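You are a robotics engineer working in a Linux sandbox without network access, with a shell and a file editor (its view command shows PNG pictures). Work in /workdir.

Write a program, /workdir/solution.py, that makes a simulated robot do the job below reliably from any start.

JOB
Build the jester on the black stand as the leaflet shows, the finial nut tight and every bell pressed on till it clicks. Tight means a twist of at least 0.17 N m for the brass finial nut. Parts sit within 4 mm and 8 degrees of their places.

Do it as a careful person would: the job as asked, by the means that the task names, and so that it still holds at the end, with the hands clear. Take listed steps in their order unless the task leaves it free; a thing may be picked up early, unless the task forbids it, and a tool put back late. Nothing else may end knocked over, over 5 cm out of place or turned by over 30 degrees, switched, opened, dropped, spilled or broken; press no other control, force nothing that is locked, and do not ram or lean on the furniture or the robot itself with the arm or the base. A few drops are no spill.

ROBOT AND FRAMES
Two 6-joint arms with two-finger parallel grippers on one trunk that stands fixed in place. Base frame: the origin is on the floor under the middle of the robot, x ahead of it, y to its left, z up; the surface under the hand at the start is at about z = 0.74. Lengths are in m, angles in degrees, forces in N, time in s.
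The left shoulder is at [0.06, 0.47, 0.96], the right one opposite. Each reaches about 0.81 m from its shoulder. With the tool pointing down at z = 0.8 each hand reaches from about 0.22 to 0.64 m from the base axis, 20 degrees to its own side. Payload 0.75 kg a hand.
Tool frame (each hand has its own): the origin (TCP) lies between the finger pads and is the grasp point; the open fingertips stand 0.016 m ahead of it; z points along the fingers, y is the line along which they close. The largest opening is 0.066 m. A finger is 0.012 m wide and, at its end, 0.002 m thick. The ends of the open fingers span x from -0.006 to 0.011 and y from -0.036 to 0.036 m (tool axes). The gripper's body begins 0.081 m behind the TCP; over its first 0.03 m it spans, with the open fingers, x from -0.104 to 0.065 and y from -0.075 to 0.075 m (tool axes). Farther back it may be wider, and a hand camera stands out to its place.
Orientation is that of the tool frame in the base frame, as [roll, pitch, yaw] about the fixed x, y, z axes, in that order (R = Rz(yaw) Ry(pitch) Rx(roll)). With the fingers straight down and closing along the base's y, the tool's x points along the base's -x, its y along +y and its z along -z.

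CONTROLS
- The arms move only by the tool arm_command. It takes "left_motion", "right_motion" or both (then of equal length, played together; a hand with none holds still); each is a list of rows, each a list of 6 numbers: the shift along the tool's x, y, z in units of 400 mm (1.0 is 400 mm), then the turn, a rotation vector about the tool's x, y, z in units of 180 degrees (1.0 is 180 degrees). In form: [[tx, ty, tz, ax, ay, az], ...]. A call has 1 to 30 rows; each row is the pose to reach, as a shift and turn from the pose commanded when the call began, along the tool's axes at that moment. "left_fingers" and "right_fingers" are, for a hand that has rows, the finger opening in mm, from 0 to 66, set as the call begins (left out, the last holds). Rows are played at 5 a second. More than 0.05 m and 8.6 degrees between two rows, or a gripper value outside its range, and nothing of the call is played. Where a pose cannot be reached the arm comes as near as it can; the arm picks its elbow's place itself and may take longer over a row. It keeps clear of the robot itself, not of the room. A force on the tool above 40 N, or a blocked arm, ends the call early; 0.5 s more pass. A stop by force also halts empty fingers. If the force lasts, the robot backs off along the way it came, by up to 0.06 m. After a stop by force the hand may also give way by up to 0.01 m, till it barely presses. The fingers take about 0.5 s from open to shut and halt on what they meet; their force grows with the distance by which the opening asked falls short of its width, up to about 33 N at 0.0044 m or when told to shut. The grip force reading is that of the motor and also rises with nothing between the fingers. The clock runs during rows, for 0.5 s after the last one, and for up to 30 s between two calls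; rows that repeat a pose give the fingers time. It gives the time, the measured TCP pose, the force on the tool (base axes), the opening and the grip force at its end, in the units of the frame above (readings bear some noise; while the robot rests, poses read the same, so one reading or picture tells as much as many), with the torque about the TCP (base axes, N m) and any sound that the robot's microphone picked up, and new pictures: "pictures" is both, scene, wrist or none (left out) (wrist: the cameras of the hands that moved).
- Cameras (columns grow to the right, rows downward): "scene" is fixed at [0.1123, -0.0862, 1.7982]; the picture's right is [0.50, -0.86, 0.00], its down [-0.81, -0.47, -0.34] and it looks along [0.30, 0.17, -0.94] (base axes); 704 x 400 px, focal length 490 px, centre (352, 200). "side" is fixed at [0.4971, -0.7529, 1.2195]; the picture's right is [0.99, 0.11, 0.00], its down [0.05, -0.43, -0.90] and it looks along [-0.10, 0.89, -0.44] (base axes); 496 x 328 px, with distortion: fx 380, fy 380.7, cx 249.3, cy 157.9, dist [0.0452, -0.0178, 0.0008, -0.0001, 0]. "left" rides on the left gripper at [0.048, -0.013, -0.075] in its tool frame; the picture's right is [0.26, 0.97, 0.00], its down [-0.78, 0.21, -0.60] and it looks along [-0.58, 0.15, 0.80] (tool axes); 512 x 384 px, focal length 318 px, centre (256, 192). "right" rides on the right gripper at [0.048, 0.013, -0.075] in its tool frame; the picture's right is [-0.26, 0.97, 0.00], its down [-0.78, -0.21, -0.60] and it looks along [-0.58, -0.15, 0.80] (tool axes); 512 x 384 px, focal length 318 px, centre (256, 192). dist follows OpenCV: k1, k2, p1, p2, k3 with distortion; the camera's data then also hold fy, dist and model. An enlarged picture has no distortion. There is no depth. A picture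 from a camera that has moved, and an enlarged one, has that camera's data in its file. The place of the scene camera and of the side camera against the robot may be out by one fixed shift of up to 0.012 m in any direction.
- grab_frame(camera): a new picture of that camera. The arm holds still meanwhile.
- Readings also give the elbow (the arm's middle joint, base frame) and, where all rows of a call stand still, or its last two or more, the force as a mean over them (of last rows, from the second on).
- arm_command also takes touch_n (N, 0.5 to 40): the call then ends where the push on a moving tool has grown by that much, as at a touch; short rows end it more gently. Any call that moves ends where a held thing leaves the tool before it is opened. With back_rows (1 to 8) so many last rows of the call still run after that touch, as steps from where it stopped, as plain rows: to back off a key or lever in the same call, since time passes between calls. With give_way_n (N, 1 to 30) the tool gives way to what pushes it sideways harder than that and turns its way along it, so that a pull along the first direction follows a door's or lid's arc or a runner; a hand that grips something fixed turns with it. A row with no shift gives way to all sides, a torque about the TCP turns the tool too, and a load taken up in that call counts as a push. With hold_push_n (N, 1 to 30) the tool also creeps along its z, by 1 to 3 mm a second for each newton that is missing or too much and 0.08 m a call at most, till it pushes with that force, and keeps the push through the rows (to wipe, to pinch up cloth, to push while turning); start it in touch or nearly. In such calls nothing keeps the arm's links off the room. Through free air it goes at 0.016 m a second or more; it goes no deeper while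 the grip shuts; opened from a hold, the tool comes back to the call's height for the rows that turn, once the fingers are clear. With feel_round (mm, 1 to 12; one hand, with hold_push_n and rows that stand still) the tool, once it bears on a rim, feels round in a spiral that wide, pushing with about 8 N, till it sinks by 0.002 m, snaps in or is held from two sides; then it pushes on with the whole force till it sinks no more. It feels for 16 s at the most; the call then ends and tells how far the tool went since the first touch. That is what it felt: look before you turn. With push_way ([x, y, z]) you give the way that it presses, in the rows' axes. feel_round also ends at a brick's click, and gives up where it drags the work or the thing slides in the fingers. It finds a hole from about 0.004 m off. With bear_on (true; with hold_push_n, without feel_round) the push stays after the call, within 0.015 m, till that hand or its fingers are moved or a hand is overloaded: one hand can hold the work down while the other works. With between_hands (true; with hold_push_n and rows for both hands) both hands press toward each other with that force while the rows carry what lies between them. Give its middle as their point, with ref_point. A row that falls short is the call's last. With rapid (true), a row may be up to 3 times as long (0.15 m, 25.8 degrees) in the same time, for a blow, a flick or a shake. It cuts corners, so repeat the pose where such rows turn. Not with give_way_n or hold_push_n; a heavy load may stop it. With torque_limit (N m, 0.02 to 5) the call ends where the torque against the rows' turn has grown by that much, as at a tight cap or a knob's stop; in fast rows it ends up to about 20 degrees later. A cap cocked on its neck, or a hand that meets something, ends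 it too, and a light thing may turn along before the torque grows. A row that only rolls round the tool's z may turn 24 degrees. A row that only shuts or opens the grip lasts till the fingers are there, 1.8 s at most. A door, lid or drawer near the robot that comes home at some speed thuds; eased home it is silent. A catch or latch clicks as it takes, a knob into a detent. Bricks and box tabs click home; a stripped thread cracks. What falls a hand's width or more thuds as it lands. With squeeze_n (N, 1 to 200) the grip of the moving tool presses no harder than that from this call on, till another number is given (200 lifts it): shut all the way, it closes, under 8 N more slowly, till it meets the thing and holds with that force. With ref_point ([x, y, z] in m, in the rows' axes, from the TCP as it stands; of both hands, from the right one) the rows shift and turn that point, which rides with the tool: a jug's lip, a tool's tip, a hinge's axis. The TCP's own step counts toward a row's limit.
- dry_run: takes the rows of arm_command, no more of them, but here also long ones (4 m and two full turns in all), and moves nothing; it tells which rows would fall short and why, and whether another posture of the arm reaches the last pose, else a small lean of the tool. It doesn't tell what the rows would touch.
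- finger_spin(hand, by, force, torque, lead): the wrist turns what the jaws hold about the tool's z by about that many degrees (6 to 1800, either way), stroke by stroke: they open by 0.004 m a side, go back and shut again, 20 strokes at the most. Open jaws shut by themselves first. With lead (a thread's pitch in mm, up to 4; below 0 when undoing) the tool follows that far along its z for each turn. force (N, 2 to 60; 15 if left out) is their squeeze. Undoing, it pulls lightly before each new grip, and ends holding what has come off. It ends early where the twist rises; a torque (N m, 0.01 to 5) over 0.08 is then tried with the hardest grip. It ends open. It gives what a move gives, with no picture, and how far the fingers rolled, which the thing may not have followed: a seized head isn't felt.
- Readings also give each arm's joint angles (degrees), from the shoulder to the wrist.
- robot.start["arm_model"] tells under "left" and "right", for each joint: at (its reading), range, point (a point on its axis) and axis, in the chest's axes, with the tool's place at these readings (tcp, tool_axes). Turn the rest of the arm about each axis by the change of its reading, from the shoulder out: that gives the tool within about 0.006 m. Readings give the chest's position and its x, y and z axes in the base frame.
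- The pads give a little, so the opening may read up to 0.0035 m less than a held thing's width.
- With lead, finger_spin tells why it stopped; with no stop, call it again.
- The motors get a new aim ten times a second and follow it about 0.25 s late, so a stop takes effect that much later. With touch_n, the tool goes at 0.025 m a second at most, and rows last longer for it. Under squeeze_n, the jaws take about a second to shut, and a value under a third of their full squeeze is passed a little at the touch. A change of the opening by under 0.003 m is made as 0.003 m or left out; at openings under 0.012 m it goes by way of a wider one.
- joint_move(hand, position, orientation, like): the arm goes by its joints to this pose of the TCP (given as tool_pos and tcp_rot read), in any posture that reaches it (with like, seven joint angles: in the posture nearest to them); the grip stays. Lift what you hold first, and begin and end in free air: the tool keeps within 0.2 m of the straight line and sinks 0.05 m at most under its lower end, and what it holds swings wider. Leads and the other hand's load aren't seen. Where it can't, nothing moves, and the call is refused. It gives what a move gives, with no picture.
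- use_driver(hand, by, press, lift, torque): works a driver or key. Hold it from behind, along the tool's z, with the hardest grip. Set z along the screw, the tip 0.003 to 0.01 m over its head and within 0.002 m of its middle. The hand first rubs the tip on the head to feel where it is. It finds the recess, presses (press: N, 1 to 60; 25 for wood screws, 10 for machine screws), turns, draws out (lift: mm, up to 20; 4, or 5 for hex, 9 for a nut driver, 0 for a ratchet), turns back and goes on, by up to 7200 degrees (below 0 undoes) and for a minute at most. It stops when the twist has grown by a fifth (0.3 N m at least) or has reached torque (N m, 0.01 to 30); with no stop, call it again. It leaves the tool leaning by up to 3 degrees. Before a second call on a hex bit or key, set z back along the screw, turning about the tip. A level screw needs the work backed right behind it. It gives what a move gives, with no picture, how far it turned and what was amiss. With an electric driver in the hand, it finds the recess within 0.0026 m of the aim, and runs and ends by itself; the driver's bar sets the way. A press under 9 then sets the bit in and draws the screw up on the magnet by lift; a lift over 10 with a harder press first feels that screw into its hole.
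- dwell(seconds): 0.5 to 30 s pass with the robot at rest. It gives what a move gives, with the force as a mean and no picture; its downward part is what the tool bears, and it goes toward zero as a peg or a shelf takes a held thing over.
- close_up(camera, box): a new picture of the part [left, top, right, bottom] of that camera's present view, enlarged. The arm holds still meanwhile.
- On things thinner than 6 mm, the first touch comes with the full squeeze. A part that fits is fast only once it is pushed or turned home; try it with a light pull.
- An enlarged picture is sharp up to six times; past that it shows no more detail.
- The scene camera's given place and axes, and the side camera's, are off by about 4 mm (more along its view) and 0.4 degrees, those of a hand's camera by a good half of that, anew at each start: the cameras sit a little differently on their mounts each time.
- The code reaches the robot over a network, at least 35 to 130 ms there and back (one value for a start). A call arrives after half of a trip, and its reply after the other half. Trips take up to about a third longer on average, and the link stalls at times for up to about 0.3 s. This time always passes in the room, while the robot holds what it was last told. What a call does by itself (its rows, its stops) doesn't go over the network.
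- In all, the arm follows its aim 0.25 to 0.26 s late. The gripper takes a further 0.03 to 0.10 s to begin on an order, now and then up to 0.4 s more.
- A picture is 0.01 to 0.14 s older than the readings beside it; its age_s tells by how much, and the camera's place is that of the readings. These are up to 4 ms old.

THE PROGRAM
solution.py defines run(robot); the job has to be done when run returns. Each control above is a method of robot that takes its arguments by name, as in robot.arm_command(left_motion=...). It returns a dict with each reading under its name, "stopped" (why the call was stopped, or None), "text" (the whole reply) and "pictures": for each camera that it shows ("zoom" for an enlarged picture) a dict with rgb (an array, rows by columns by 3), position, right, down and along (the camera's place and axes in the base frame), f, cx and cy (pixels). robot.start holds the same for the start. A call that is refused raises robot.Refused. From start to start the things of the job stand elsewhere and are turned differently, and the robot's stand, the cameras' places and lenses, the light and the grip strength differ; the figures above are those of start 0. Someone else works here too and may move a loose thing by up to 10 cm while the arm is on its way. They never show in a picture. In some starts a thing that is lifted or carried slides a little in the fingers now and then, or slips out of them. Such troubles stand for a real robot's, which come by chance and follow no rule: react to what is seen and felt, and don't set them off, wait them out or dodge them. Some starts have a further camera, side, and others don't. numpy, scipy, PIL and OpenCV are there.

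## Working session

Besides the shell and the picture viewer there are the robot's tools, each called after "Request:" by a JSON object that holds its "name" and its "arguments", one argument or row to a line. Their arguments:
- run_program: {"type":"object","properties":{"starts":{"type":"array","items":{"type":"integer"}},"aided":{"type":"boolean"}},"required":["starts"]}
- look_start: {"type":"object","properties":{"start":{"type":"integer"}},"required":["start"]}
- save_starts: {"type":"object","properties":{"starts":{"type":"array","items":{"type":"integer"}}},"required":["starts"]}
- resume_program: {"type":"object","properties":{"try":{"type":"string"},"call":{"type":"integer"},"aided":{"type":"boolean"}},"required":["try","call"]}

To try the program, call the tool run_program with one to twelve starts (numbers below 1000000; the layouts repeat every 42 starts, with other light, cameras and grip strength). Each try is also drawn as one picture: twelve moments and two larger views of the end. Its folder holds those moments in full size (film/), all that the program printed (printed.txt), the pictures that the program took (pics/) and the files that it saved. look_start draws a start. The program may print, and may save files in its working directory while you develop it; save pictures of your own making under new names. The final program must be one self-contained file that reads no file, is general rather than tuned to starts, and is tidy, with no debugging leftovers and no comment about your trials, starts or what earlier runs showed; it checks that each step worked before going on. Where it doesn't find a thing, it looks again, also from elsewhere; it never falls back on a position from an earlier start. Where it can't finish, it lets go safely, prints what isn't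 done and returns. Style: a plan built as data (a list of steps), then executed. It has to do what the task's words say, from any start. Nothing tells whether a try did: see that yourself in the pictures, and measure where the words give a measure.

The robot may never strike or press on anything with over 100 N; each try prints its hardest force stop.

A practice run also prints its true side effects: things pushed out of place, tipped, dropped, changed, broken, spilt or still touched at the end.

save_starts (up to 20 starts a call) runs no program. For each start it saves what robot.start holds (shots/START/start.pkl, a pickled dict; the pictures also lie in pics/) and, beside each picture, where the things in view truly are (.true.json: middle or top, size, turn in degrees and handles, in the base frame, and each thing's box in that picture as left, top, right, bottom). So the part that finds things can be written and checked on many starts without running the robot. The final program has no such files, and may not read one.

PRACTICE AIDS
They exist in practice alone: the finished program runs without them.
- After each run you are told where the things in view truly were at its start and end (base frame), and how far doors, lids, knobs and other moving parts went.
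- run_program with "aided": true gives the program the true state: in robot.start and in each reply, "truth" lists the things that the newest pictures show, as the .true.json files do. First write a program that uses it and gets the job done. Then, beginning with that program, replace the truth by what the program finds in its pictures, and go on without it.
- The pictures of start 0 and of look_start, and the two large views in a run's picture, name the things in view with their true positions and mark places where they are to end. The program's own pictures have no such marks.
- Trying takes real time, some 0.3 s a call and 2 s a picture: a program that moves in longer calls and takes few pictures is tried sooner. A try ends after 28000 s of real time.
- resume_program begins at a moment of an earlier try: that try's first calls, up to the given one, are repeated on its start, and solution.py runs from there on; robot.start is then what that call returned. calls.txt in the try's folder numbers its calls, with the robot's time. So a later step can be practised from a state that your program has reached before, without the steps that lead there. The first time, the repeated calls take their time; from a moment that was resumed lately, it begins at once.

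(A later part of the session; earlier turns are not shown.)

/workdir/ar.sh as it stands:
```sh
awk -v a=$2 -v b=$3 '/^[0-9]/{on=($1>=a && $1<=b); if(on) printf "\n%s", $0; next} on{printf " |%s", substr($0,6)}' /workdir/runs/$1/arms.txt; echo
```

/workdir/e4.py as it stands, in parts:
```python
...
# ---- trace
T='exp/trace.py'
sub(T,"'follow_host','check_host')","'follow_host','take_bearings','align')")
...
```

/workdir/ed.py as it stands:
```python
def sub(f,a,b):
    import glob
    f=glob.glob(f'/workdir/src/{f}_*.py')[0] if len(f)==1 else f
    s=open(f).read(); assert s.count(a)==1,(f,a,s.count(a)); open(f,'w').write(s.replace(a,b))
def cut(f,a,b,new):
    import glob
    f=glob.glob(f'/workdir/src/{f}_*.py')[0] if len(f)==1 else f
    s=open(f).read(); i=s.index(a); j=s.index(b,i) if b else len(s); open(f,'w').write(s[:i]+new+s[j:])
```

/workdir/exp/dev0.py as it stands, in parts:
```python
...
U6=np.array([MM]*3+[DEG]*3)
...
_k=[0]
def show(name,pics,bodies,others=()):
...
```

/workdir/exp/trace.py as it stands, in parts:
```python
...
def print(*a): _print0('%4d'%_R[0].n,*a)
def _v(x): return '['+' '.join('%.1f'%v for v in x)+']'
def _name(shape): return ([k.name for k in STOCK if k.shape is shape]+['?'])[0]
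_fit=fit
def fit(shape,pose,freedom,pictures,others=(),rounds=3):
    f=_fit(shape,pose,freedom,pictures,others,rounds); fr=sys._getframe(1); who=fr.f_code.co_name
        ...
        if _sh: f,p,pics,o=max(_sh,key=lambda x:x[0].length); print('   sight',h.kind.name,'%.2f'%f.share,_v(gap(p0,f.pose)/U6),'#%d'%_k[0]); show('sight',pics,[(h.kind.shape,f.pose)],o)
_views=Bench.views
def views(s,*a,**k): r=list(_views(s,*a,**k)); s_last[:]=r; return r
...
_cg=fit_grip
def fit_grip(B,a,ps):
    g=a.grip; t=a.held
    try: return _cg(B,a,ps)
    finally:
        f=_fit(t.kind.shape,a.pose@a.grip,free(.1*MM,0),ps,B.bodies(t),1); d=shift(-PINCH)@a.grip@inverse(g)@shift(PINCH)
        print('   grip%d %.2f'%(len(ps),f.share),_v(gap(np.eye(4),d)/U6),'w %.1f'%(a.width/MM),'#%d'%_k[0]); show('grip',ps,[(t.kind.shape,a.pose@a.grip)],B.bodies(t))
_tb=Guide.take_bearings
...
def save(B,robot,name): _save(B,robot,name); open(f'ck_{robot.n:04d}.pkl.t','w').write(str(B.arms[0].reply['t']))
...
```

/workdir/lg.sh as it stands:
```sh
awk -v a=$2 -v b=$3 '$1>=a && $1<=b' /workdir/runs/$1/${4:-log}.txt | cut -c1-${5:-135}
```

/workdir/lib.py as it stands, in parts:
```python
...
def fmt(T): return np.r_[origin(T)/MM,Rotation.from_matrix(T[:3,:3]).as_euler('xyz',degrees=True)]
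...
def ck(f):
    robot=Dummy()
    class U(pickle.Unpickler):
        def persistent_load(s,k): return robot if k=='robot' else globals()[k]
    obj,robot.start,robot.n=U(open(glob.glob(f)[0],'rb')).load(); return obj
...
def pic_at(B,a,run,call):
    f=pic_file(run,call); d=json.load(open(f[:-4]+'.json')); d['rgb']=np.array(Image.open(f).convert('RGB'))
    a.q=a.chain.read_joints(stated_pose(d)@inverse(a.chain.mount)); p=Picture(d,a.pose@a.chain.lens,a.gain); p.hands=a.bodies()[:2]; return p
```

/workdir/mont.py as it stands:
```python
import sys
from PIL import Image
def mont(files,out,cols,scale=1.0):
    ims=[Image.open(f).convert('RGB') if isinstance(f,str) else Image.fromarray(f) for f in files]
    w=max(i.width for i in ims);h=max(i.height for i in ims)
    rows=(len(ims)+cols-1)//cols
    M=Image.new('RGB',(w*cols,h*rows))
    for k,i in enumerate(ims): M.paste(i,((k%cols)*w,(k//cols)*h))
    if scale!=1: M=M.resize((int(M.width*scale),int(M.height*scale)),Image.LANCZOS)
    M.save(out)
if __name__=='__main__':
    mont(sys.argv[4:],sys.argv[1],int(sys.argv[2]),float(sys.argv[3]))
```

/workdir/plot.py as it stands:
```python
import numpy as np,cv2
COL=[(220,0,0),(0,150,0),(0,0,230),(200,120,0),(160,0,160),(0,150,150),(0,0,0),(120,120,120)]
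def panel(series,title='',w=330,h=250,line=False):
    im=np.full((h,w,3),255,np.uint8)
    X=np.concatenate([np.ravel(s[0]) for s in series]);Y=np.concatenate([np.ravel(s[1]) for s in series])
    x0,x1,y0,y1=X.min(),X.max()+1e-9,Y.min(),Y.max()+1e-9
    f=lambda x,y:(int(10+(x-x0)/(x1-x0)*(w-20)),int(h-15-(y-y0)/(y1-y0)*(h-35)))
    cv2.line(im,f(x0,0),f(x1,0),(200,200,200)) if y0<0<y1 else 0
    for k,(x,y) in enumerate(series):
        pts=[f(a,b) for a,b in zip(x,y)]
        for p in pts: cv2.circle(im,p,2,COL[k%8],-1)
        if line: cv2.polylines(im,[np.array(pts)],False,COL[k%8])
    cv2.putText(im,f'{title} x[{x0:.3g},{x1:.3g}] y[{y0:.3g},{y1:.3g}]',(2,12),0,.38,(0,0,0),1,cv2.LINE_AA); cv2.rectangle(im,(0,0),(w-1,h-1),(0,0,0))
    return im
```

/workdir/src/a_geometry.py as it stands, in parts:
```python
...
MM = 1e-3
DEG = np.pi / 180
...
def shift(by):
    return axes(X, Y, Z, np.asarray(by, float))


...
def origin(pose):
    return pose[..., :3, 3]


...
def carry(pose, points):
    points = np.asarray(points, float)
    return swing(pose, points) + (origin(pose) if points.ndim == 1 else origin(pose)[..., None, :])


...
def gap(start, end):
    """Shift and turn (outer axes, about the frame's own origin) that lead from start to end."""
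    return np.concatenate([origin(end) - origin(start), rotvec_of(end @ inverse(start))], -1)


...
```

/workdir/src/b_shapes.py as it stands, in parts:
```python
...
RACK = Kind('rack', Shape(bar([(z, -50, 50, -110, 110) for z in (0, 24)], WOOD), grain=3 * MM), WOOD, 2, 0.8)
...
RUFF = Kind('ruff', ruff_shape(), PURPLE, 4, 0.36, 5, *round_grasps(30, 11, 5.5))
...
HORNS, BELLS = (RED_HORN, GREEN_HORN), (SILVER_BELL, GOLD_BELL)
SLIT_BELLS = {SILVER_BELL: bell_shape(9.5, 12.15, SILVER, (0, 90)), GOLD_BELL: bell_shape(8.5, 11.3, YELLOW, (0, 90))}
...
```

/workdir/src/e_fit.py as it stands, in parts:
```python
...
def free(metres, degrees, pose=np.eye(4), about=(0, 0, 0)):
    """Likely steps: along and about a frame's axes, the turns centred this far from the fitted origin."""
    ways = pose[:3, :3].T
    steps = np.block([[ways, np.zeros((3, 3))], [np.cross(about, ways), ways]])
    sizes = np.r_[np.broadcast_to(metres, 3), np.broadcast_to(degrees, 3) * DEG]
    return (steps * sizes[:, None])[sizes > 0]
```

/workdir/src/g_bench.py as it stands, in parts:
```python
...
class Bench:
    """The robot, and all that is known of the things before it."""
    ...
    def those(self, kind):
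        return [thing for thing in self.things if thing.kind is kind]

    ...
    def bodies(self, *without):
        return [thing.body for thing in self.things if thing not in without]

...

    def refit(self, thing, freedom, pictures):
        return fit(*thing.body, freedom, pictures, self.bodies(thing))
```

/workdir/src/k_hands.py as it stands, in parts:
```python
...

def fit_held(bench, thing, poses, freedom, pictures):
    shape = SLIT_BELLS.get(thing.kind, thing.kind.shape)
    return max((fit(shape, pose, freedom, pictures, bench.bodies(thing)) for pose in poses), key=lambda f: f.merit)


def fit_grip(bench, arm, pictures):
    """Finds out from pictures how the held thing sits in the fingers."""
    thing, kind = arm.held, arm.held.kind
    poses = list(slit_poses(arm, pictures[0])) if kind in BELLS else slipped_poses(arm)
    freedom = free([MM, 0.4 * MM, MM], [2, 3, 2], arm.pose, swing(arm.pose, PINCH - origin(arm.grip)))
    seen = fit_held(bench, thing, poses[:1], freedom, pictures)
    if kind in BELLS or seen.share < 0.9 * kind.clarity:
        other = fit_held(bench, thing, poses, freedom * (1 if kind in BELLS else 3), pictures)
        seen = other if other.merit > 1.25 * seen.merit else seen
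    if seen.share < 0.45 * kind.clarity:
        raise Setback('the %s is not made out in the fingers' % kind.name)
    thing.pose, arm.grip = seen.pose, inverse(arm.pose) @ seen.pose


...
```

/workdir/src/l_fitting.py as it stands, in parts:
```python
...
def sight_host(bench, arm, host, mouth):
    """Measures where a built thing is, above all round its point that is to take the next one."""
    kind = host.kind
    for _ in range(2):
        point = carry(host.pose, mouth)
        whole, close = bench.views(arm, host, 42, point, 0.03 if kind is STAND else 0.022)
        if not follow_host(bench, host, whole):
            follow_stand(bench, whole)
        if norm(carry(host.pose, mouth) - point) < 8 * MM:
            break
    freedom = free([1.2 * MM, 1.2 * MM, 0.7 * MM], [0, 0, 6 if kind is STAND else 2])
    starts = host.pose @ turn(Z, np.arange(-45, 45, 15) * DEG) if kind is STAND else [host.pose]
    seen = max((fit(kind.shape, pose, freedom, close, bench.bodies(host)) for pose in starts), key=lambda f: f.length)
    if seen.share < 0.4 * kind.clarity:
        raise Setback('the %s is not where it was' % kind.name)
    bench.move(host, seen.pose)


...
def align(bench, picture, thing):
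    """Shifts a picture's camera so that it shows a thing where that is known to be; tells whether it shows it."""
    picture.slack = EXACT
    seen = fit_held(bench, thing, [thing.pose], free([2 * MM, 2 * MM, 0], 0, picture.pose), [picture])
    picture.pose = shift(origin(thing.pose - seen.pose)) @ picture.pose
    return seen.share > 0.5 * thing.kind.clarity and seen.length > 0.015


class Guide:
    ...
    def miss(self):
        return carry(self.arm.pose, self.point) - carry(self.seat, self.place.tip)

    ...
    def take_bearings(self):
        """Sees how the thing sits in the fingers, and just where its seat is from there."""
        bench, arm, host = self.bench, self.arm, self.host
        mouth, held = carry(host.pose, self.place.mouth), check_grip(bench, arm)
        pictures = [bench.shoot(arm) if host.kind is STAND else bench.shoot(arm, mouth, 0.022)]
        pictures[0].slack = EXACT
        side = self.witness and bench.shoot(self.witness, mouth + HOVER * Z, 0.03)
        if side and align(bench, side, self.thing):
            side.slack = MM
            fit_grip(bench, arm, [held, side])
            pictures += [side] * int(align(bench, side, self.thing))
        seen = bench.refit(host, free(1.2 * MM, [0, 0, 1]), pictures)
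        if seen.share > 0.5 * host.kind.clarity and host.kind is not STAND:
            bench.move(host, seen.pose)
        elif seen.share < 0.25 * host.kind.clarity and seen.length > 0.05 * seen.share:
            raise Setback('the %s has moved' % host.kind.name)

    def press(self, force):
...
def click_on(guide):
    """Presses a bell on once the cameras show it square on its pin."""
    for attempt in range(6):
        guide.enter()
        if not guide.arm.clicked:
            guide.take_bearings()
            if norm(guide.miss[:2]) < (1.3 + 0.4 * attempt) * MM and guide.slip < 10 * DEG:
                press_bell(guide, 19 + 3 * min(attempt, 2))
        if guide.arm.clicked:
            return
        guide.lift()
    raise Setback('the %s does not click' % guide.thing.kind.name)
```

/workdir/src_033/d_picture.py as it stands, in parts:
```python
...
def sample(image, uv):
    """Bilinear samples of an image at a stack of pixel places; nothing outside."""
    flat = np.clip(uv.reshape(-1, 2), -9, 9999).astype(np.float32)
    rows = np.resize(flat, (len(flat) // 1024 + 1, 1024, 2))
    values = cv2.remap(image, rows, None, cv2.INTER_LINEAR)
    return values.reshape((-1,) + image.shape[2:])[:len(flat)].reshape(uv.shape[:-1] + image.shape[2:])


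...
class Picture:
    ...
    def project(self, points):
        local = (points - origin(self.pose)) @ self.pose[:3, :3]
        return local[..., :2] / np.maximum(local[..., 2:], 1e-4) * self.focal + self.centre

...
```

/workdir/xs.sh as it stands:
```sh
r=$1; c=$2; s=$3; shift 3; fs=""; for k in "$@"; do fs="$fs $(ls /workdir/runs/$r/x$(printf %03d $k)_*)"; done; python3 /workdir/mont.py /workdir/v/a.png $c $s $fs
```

View /workdir/v/a.png

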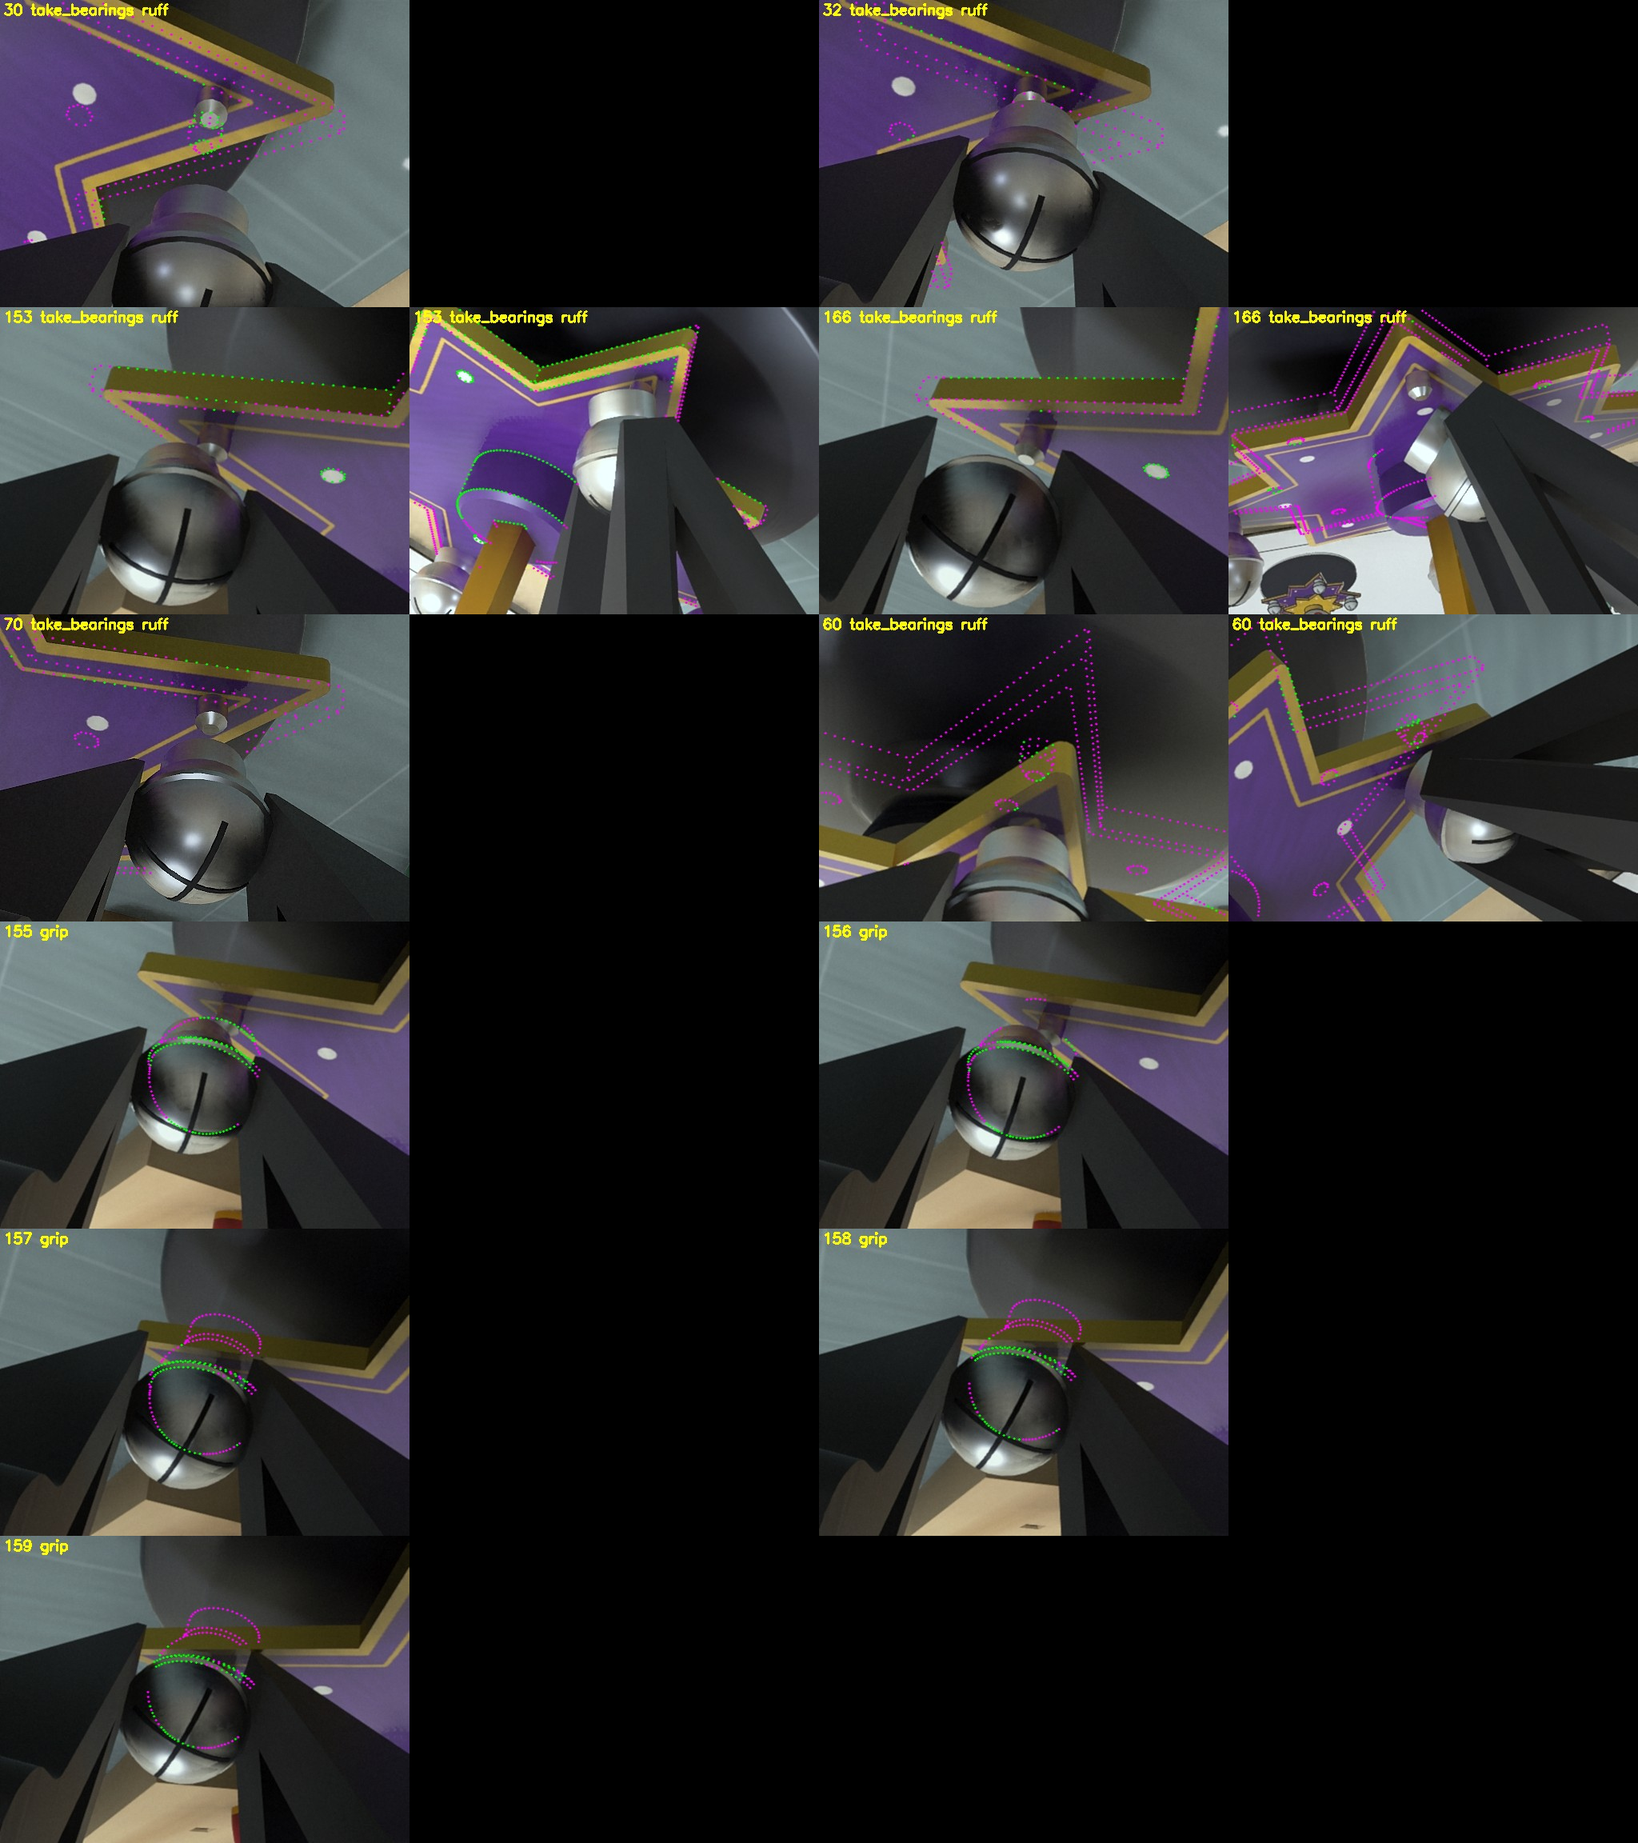

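```bash
cd /workdir && python3 - <<'E'
from ed import *
sub('l',"""        seen = bench.refit(host, free(1.2 * MM, [0, 0, 1]), pictures)
""","""        seen = bench.refit(host, free(1.2 * MM, [0, 0, 1]), pictures)
        if host.kind is RUFF:
            shifted = shift(np.outer([-8, -4, 0, 4], MM * Z)) @ host.pose
            other = bench.refit(host, free([MM, MM, 2 * MM], 2, about=mouth - origin(host.pose)), pictures, shifted)
            seen = other if other.merit > 1.5 * seen.merit else seen
""")
sub('l',"""            if norm(guide.miss[:2]) < (1.3 + 0.4 * attempt) * MM and guide.slip < 10 * DEG:
""","""            centred = norm(guide.miss[:2]) < (1.3 + 0.4 * attempt) * MM and guide.slip < 10 * DEG
            if centred and guide.height < guide.place.entry + (1 + attempt) * MM:
""")
sub('g',"""    def refit(self, thing, freedom, pictures):
        return fit(*thing.body, freedom, pictures, self.bodies(thing))""","""    def refit(self, thing, freedom, pictures, poses=None, shape=None):
        \"\"\"The best fit of a thing, going out from its own pose or from each of some others.\"\"\"
        return max((fit(shape or thing.kind.shape, pose, freedom, pictures, self.bodies(thing))
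                    for pose in ([thing.pose] if poses is None else poses)), key=lambda f: f.merit)""")
cut('k',"def fit_held(","def fit_grip(","")
sub('k',"seen = fit_held(bench, thing, poses[:1], freedom, pictures)","seen = bench.refit(thing, freedom, pictures, poses[:1], SLIT_BELLS.get(kind))")
sub('k',"other = fit_held(bench, thing, poses, freedom * (1 if kind in BELLS else 3), pictures)","other = bench.refit(thing, freedom * (1 if kind in BELLS else 3), pictures, poses, SLIT_BELLS.get(kind))")
sub('l',"seen = fit_held(bench, thing, [thing.pose], free([2 * MM, 2 * MM, 0], 0, picture.pose), [picture])","seen = bench.refit(thing, free([2 * MM, 2 * MM, 0], 0, picture.pose), [picture], shape=SLIT_BELLS.get(thing.kind))")
sub('l',"seen = max((fit(kind.shape, pose, freedom, close, bench.bodies(host)) for pose in starts), key=lambda f: f.length)","seen = bench.refit(host, freedom, close, starts)")
cut('exp/trace.py',"_fit=fit\n","_views=Bench.views","""_fit=fit; _refit=Bench.refit
def refit(B,t,fr,pictures,poses=None,shape=None):
    f=_refit(B,t,fr,pictures,poses,shape); who=sys._getframe(1).f_code.co_name
    if who in ('close_on','sight_host','is_seated','follow_host','take_bearings','align'):
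        print('  ',who,t.kind.name,'%.2f'%f.share,_v(gap(t.pose,f.pose)/U6),'#%d'%_k[0])
        if SHOW and (who!='align' or f.share<.5*t.kind.clarity): show(who+' '+t.kind.name,pictures,[(shape or t.kind.shape,f.pose)],B.bodies(t))
    return f
Bench.refit=refit
""")
sub('exp/trace.py',"f=_fit(t.kind.shape,a.pose@a.grip","sh=SLIT_BELLS.get(t.kind,t.kind.shape); f=_fit(sh,a.pose@a.grip")
sub('exp/trace.py',"show('grip',ps,[(t.kind.shape,","show('grip',ps,[(sh,")
E
cat > f.sh <<'E'
echo "== $1"; sh lg.sh $1 $2 $3 | grep -v "CHECK\|align${4:+\\|$4}" | cut -c1-110
E
sh f.sh 036_start4 1180 1330
```

```text
== 036_start4
1186    feel 0 3 3 3 -2 2 0 3 2 2 3 -1 2 -0 7 3
1201    feel 7 26 21 26 26 31 28
1202    look 180 lean 0 h 0.22 turned 1.5 yaw 75.3 [412.7 -80.6 894.3] TRUE nut 160.0 crown 166.0 stand 166.0 
1202 The nut is tight with 0.26 N m
1213    follow_stand [0.1 0.8 0.0 0.0 -0.0 1.5] #174
1214 Done: screw the nut tight
1214 FIT red horn t 2298 real 2115
1222    inspect red horn 0.70 [590.5 -304.7 756.5] moved 0.3 tilt 90 #175
1230    follow_host crown 0.34 [0.0 -1.2 -0.2 -0.3 0.2 -1.6] #176
1230    sight crown 0.62 [0.1 -1.3 -0.3 -0.3 0.2 -1.6] #177
1230   take right red horn cost 0.5 w 14/24 lean 14 tilt 3 [15.5 -0.6 34.3]
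1235    close_on red horn 0.70 [-0.1 0.1 0.1 -0.1 0.1 0.0] #178
1243    shut w 14.7 [-0.6 0.0 0.6]
1246    grip1 0.66 [1.5 -0.1 -0.4 -1.7 0.6 -2.2] w 14.7 #179
1256    grip1 0.62 [0.2 0.1 -0.3 -1.0 0.1 -0.7] w 14.7 #180
1258    grip2 0.54 [-0.1 -0.1 0.1 2.0 -0.1 0.3] w 14.7 #181
1258    take_bearings crown 0.47 [-2.0 -1.6 -0.2 0.0 -0.0 0.1] #182
1258    bearings [3.0 1.1 30.7] slip 1 witness True
1266     press 6 [-0.4 2.2 5.1] F [2.1 3.5 4.7]
1267    sink [0.2 0.3 21.9] -> [-0.5 2.2 2.4] True F [-1.4 -3.3 3.4] lean 81
1268    sink [-0.5 2.2 2.4] -> [-0.7 2.1 2.3] True F [1.1 -2.6 0.0] lean 80
1269     press 6 [-0.8 2.6 0.7] F [0.6 -1.2 7.8]
1270     press 12 [0.1 3.5 0.2] F [0.9 1.8 16.4]
1284    follow_host crown 0.37 [1.9 2.0 -0.1 0.6 -0.1 0.1] #183
1284    is_seated red horn 0.59 [-0.4 -0.1 0.5 -2.1 0.7 0.4] #184
1285 FIT green horn t 2437 real 2240
1293    inspect green horn 0.43 [526.5 -334.6 796.8] moved 0.8 tilt 2 #185
1301    follow_host crown 0.37 [-0.2 -0.1 0.4 -0.2 0.4 0.1] #186
1301    sight crown 0.67 [-0.3 -0.1 0.6 -0.2 0.4 -0.0] #187
1301   take right green horn cost 0.4 w 14/23 lean 17 tilt 10 [15.6 0.0 34.2]
1306    close_on green horn 0.43 [0.1 -0.1 -0.3 -0.1 -0.6 -0.3] #188
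1314    shut w 14.0 [0.3 -0.0 0.2]
1317    grip1 0.32 [-0.6 0.4 0.5 -1.3 -1.2 0.2] w 13.6 #189
1329    grip1 0.05 [-0.0 0.0 0.0 -0.0 0.0 -0.0] w 13.6 #190
1329 Setback: the green horn is not made out in the fingers
1329 END real 2355 cpu 176
```

```bash
cd /workdir && sh xs.sh 036_start4 2 0.8 185 188 189 190; sh ar.sh 036_start4 1312 1329 | grep -v "^  " | cut -c1-150
```

```text
1312 r q [11.05 23.54 103.89 14.28 37.01 -4.12] tip [518.6 -339.4 821.8] F [-6.4 -1.2 2.5] w 23.4 | settle goal-q [0.01 0.00 -0.11 0.60 -0.34 -0.39] t
1313 r q [11.40 26.53 103.21 15.79 34.32 -5.26] tip [524.6 -333.9 803.7] F [-7.2 -2.1 2.1] w 23.4 | glide goal-q [0.07 0.04 -0.11 -0.29 -0.00 0.29] ti
1314 r q [11.39 26.55 103.09 15.60 34.30 -5.11] tip [525.5 -334.3 804.0] F [0.5 -0.6 0.3] w 14.0 | fingers goal-q [0.01 -0.03 0.12 0.19 0.02 -0.15] ti
1315 r q [11.43 23.65 102.04 13.44 39.02 -2.87] tip [522.4 -336.2 828.3] F [-0.5 -0.2 -9.0] w 13.6 | glide goal-q [-0.03 -0.57 -0.05 0.88 -0.19 -0.54]
1316 r q [11.44 23.69 102.02 13.36 39.04 -2.99] tip [522.4 -336.3 828.1] F [-1.0 -0.2 -4.7] w 13.6 | fingers goal-q [-0.01 -0.03 0.02 0.08 -0.02 0.12]
1318 r q [45.62 24.75 73.63 -6.47 66.29 56.11] tip [453.6 -98.7 954.4] F [-5.9 -10.9 -5.9] w 13.6 | follow goal-q [0.61 -0.35 -0.59 0.81 -0.15 0.22] t
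1319 r q [45.64 24.86 73.48 -6.41 66.24 56.10] tip [453.9 -97.9 954.3] F [-5.7 -9.8 -5.3] w 13.6
1320 r q [45.90 24.96 73.95 -6.18 65.14 56.11] tip [452.8 -94.0 951.5] F [2.6 0.2 1.4] w 13.6 | settle goal-q [0.33 -0.37 -0.04 0.47 -0.04 0.35] tipgo
1321 r q [46.02 25.04 73.97 -5.98 65.07 56.18] tip [451.7 -92.7 950.6] F [3.9 0.8 0.7] w 13.6 | settle goal-q [0.22 -0.46 -0.06 0.27 0.02 0.29] tipgoa
1322 r q [46.17 24.82 73.88 -6.13 65.07 56.70] tip [451.4 -91.7 953.2] F [2.8 -0.1 -0.1] w 13.6 | settle goal-q [0.07 -0.24 0.02 0.42 0.02 -0.24] tipg
1323 r q [46.17 24.87 73.72 -6.00 65.37 56.67] tip [450.8 -91.7 953.4] F [0.2 -1.6 -2.6] w 13.6 | settle goal-q [0.07 -0.29 0.18 0.29 -0.28 -0.21] tip
1324 r q [46.19 24.80 74.00 -5.80 64.98 56.34] tip [450.3 -91.0 952.7] F [4.9 2.0 0.6] w 13.6 | settle goal-q [0.05 -0.21 -0.10 0.09 0.12 0.12] tipgoa
1325 l q [-37.84 35.70 69.43 -51.37 56.69 126.69] tip [454.6 0.7 950.1] F [-10.1 8.0 0.3] w 66.1
1326 l q [-37.99 35.89 69.17 -51.40 56.89 127.15] tip [453.4 -0.8 949.8] F [-9.8 7.6 -0.5] w 66.1 | follow goal-q [0.07 0.05 0.27 -0.10 0.12 -0.20] ti
1327 l q [-37.98 35.88 69.21 -51.50 56.87 127.28] tip [453.3 -0.9 949.9] F [-5.6 5.8 0.1] w 66.1
```

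View /workdir/v/a.png

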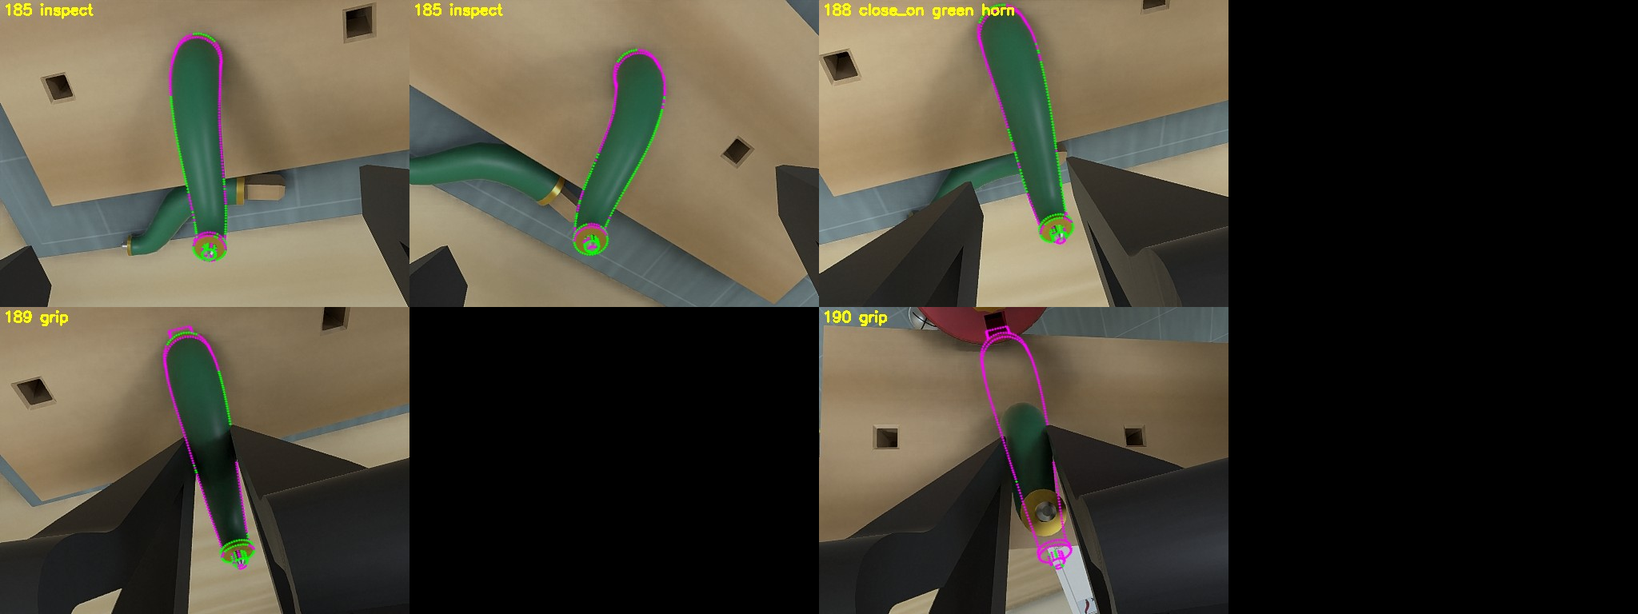

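View /workdir/runs/036_start4/film.png

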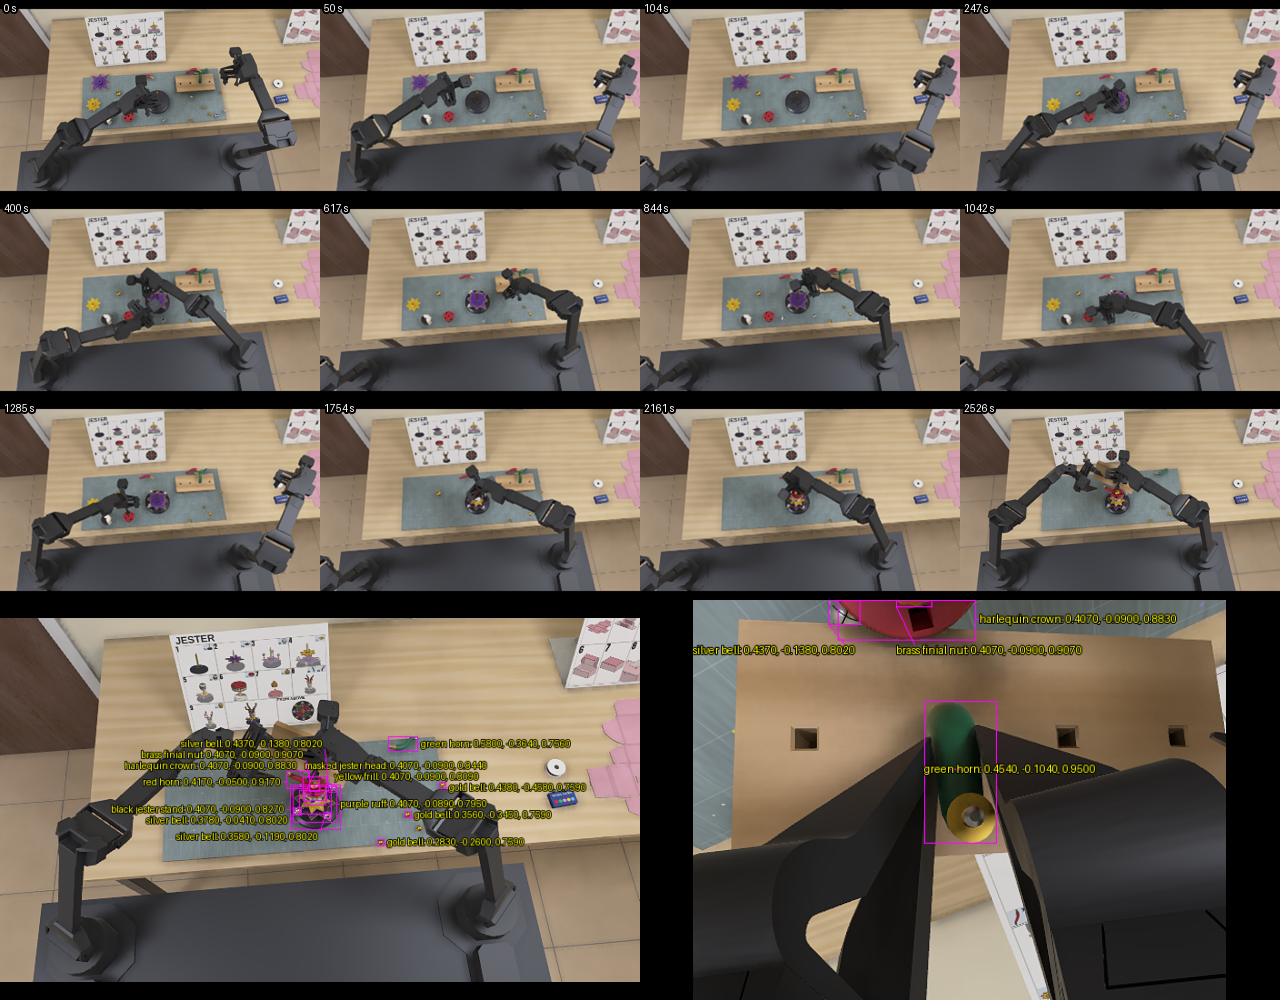

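```bash
cd /workdir && cat > r2.py <<'E'
from lib import *
run='036_start4'; B=ck(f'runs/{run}/ck_1285.pkl'); a=B.arms[1]; a.width=.066; R=B.those(RACK)[0]
L=[l.split() for l in open(f'runs/{run}/calls.txt')]; cs=[int(l[0]) for l in L if l[3]=='grab_frame' and (1285<int(l[0])<1294 or 1214<int(l[0])<1223)]
ps=[pic_at(B,a,run,c) for c in cs]
f=B.refit(R,free([2*MM,2*MM,MM],[0,0,2]),ps); print(f.share,fmt(f.pose),fmt(R.pose),cs)
x,y=np.meshgrid(np.arange(-60,60,.2),np.arange(-120,120,.2),indexing='ij')
ims=[np.clip(sample(p.rgb,p.project(carry(f.pose,np.stack([x,y,0*x+24],-1)*MM))),0,255).astype(np.uint8) for p in ps[1:3]]
Image.fromarray(np.vstack(ims)).save('v/a.png')
E
python3 r2.py
```

```text
0.9091777842863463 [ 508.24 -306.47  748.63    0.      0.     -0.52] [ 508.29 -306.25  749.      0.      0.     -0.49] [1217, 1221, 1288, 1292]
```

View /workdir/v/a.png

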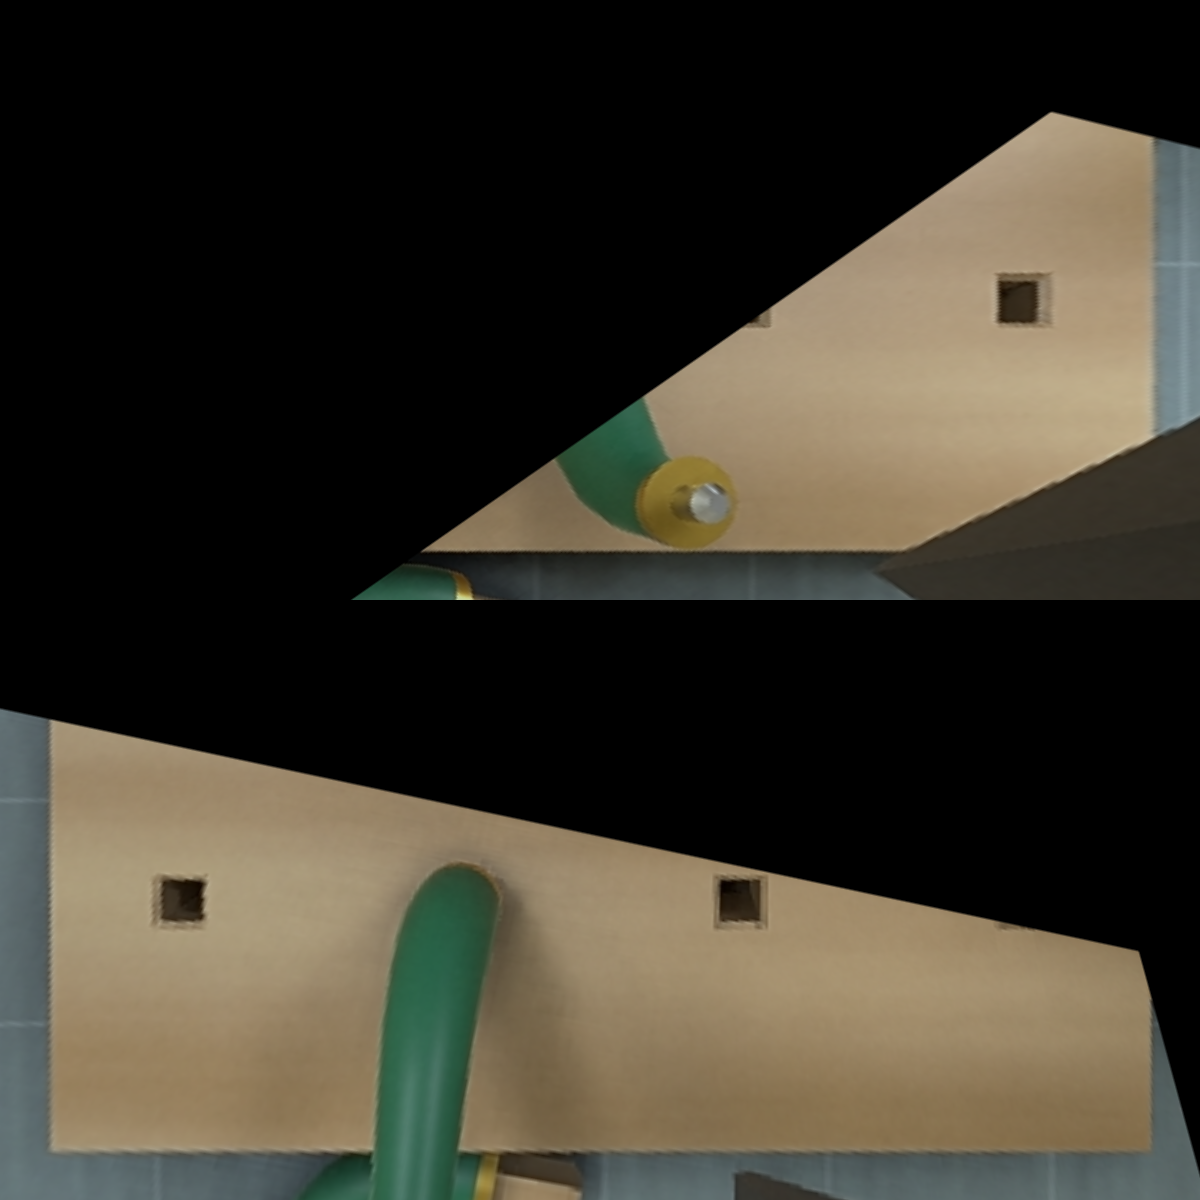

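```bash
cd /workdir && sh f.sh 036_start5 130 245 'grip\|close_on\|shut'; sh f.sh 036_start6 175 235; sh f.sh 036_start6 279 320;  sh f.sh 036_start8 62 215 press
```

```text
== 036_start5
 134    inspect silver bell 0.38 [354.1 -326.8 749.2] moved 1.3 tilt 91 #11
 134   take right silver bell cost 3.0 w 19/29 lean 9 tilt 0 [0.0 -0.0 12.2]
 146   set_down
 166    inspect silver bell 0.48 [331.8 49.6 758.3] moved 1.3 tilt 91 #14
 166   take left silver bell cost 3.0 w 19/29 lean 9 tilt 0 [0.0 -0.0 12.2]
 178   set_down
 194    inspect silver bell 0.44 [393.3 439.7 757.5] moved 2.8 tilt 91 #17
 194   take left silver bell cost 3.0 w 19/29 lean 9 tilt 0 [0.0 -0.0 12.2]
 208   set_down
 223    inspect silver bell 0.44 [390.4 441.3 757.4] moved 0.7 tilt 91 #20
 223   take left silver bell cost 3.0 w 19/29 lean 9 tilt 0 [0.0 -0.0 12.2]
 237   set_down
 243 Setback: the silver bell does not come to lie handily
 243   free_hands
== 036_start6
 175    grip1 0.41 [-1.8 -0.9 2.6 -0.3 -16.2 -0.6] w 17.1 #16
 177    take_bearings ruff 0.47 [-0.3 0.6 -0.2 -0.0 0.0 0.1] #17
 177    bearings [0.6 6.7 17.0] slip 16 witness True
 183    sink [0.4 0.5 8.2] -> [1.3 0.3 -0.1] True F [-1.6 -0.4 2.9] lean 28
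 184    grip1 0.36 [-0.1 -0.2 0.3 0.8 -1.1 -0.5] w 17.1 #18
 186    take_bearings ruff 0.40 [0.2 -0.5 -0.0 0.0 -0.0 -0.5] #19
 186    bearings [1.6 2.0 -0.5] slip 17 witness True
 189 Setback: it found no way there; nothing moved
 189   free_hands
 196    grip1 0.36 [-0.1 -0.1 0.3 1.4 -0.3 -0.7] w 17.1 #20
 196   set_down
 206 FIT silver bell t 376 real 375
 231    inspect silver bell 0.00 [490.1 -324.7 755.0] moved 0.0 tilt 1 #21
 231 Setback: the silver bell is not where it was
 231   free_hands
 235 FIT silver bell t 432 real 413
 235   look_for
== 036_start6
 283    grip1 0.33 [-0.0 -0.1 0.3 -0.2 1.6 0.0] w 17.5 #27
 283   set_down
 290 FIT silver bell t 509 real 480
 317    inspect silver bell 0.09 [585.0 -231.3 761.7] moved 0.0 tilt 1 #28
 317 Setback: the silver bell is not where it was
 317   free_hands
== 036_start8
  71    inspect ruff 0.50 [574.8 288.4 757.4] moved 0.5 tilt 0 #2
  79    follow_host stand 0.55 [-0.4 0.1 0.0 0.0 0.0 -0.0] #3
  79    sight stand 0.63 [-0.6 0.3 0.6 0.0 0.0 0.1] #4
  79   take left ruff cost 0.4 w 30/40 lean 30 tilt 0 [-0.1 0.2 11.5]
  84    close_on ruff 0.44 [0.2 0.0 0.3 0.0 0.1 0.0] #5
  90    shut w 28.4 [0.3 0.0 0.3]
  91    >> 91 stopped in row 10 (left hand): the held thing left the tool; the commanded pose is now the measu
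  91 Setback: the left arm was stopped: stopped in row 10 (left hand): the held thing left the tool; the comma
  91   free_hands
  94 Setback: the ruff is not where it was
  94   free_hands
  98 FIT ruff t 195 real 199
  98   look_for
 120    inspect ruff 0.51 [573.3 287.9 757.1] moved 0.2 tilt 0 #6
 128    follow_host stand 0.48 [0.1 -0.0 0.0 0.0 0.0 -0.0] #7
 128    sight stand 0.55 [-0.0 -0.0 -0.5 0.0 0.0 -0.0] #8
 128   take left ruff cost 0.4 w 30/40 lean 30 tilt 0 [-0.1 0.2 11.5]
 133    close_on ruff 0.43 [0.1 0.3 0.2 0.0 0.1 -0.0] #9
 141    shut w 28.4 [-0.1 0.0 0.0]
 144    grip1 0.42 [0.0 -0.2 0.2 0.0 -0.2 0.2] w 28.4 #10
 148    grip1 0.45 [0.0 -0.0 0.0 -0.0 0.1 -0.0] w 28.4 #11
 149    take_bearings stand 0.00 [0.0 0.0 0.0 0.0 0.0 -0.0] #12
 149    bearings [0.6 0.9 128.8] slip 0 witness False
 156    sink [0.2 0.3 121.8] -> [0.2 0.0 97.4] True F [1.3 -3.3 4.2] lean 30
 163    sink [0.2 0.0 97.4] -> [0.1 0.1 1.6] True F [0.3 0.6 3.5] lean 30
 177    follow_host stand 0.60 [0.1 -0.2 0.0 0.0 0.0 -0.0] #13
 177    is_seated ruff 0.49 [-0.3 0.4 0.9 -0.0 -0.1 -0.2] #14
 178 Done: put the ruff on the post
 178 FIT silver bell t 348 real 314
 188    inspect silver bell 0.51 [369.1 -391.9 761.1] moved 2.5 tilt 0 #15
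 197    follow_host ruff 0.33 [-0.1 -0.1 -0.2 -0.1 0.0 -0.0] #16
 197    sight ruff 0.67 [0.1 -0.2 -0.3 -0.1 0.0 -0.0] #17
 197   take right silver bell cost 2.8 w 19/29 lean 45 tilt 0 [0.2 0.3 11.9]
 202    close_on silver bell 0.45 [-0.0 -0.3 0.0 -0.9 -0.8 -0.0] #18
 208    shut w 17.5 [-0.1 0.0 -0.2]
 211    grip1 0.41 [-0.4 -0.2 0.2 -1.1 -0.7 1.0] w 17.5 #19
```

```bash
cd /workdir && grep -h "inspect\|look_for" runs/036_start6/log.txt; grep -B1 "not where" runs/036_start{0,4,8,10,11}/log.txt | grep inspect; python3 mont.py v/a.png 2 0.7 runs/036_start6/x02[18]_* $(for n in 0 4 8 10 11 6; do for k in $(grep -B1 "not where" runs/036_start$n/log.txt | grep inspect | sed 's/.*#//' | tail -2); do ls runs/036_start$n/x$(printf %03d $k)_*; done; done)
```

```text
  69    inspect ruff 0.49 [514.6 287.3 756.9] moved 0.3 tilt 0 #2
 140    inspect silver bell 0.45 [304.4 -235.9 761.1] moved 1.3 tilt 0 #11
 231    inspect silver bell 0.00 [490.1 -324.7 755.0] moved 0.0 tilt 1 #21
 235   look_for
 256    inspect silver bell 0.46 [416.1 -35.9 760.9] moved 1.2 tilt 0 #22
 317    inspect silver bell 0.09 [585.0 -231.3 761.7] moved 0.0 tilt 1 #28
 321   look_for
 344    inspect silver bell 0.49 [484.3 37.7 761.1] moved 1.6 tilt 0 #29
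 423    inspect silver bell 0.04 [578.6 -118.7 759.0] moved 0.0 tilt 1 #40
 427   look_for
 449    inspect silver bell 0.05 [349.6 -39.7 764.5] moved 0.0 tilt 4 #41
 453   look_for
 478    inspect silver bell 0.46 [404.3 -341.4 751.9] moved 3.0 tilt 0 #42
 524    inspect silver bell 0.48 [336.5 -116.7 761.2] moved 5.6 tilt 1 #48
 587    inspect silver bell 0.41 [339.6 -40.0 761.1] moved 4.7 tilt 0 #62
runs/036_start0/log.txt- 408    inspect silver bell 0.01 [342.0 -139.7 758.8] moved 0.0 tilt 57 #63
runs/036_start4/log.txt- 658    inspect silver bell 0.00 [325.9 5.3 757.4] moved 0.0 tilt 161 #97
runs/036_start8/log.txt- 678    inspect silver bell 0.03 [313.9 -158.8 758.8] moved 0.0 tilt 162 #129
runs/036_start10/log.txt-1510    inspect gold bell 0.00 [298.8 -254.1 760.6] moved 0.0 tilt 2 #203
runs/036_start11/log.txt-1413    inspect red horn 0.03 [344.4 -135.4 790.0] moved 0.0 tilt 1 #186
runs/036_start11/log.txt-1548    inspect red horn 0.02 [425.6 57.3 917.7] moved 0.0 tilt 5 #200
```

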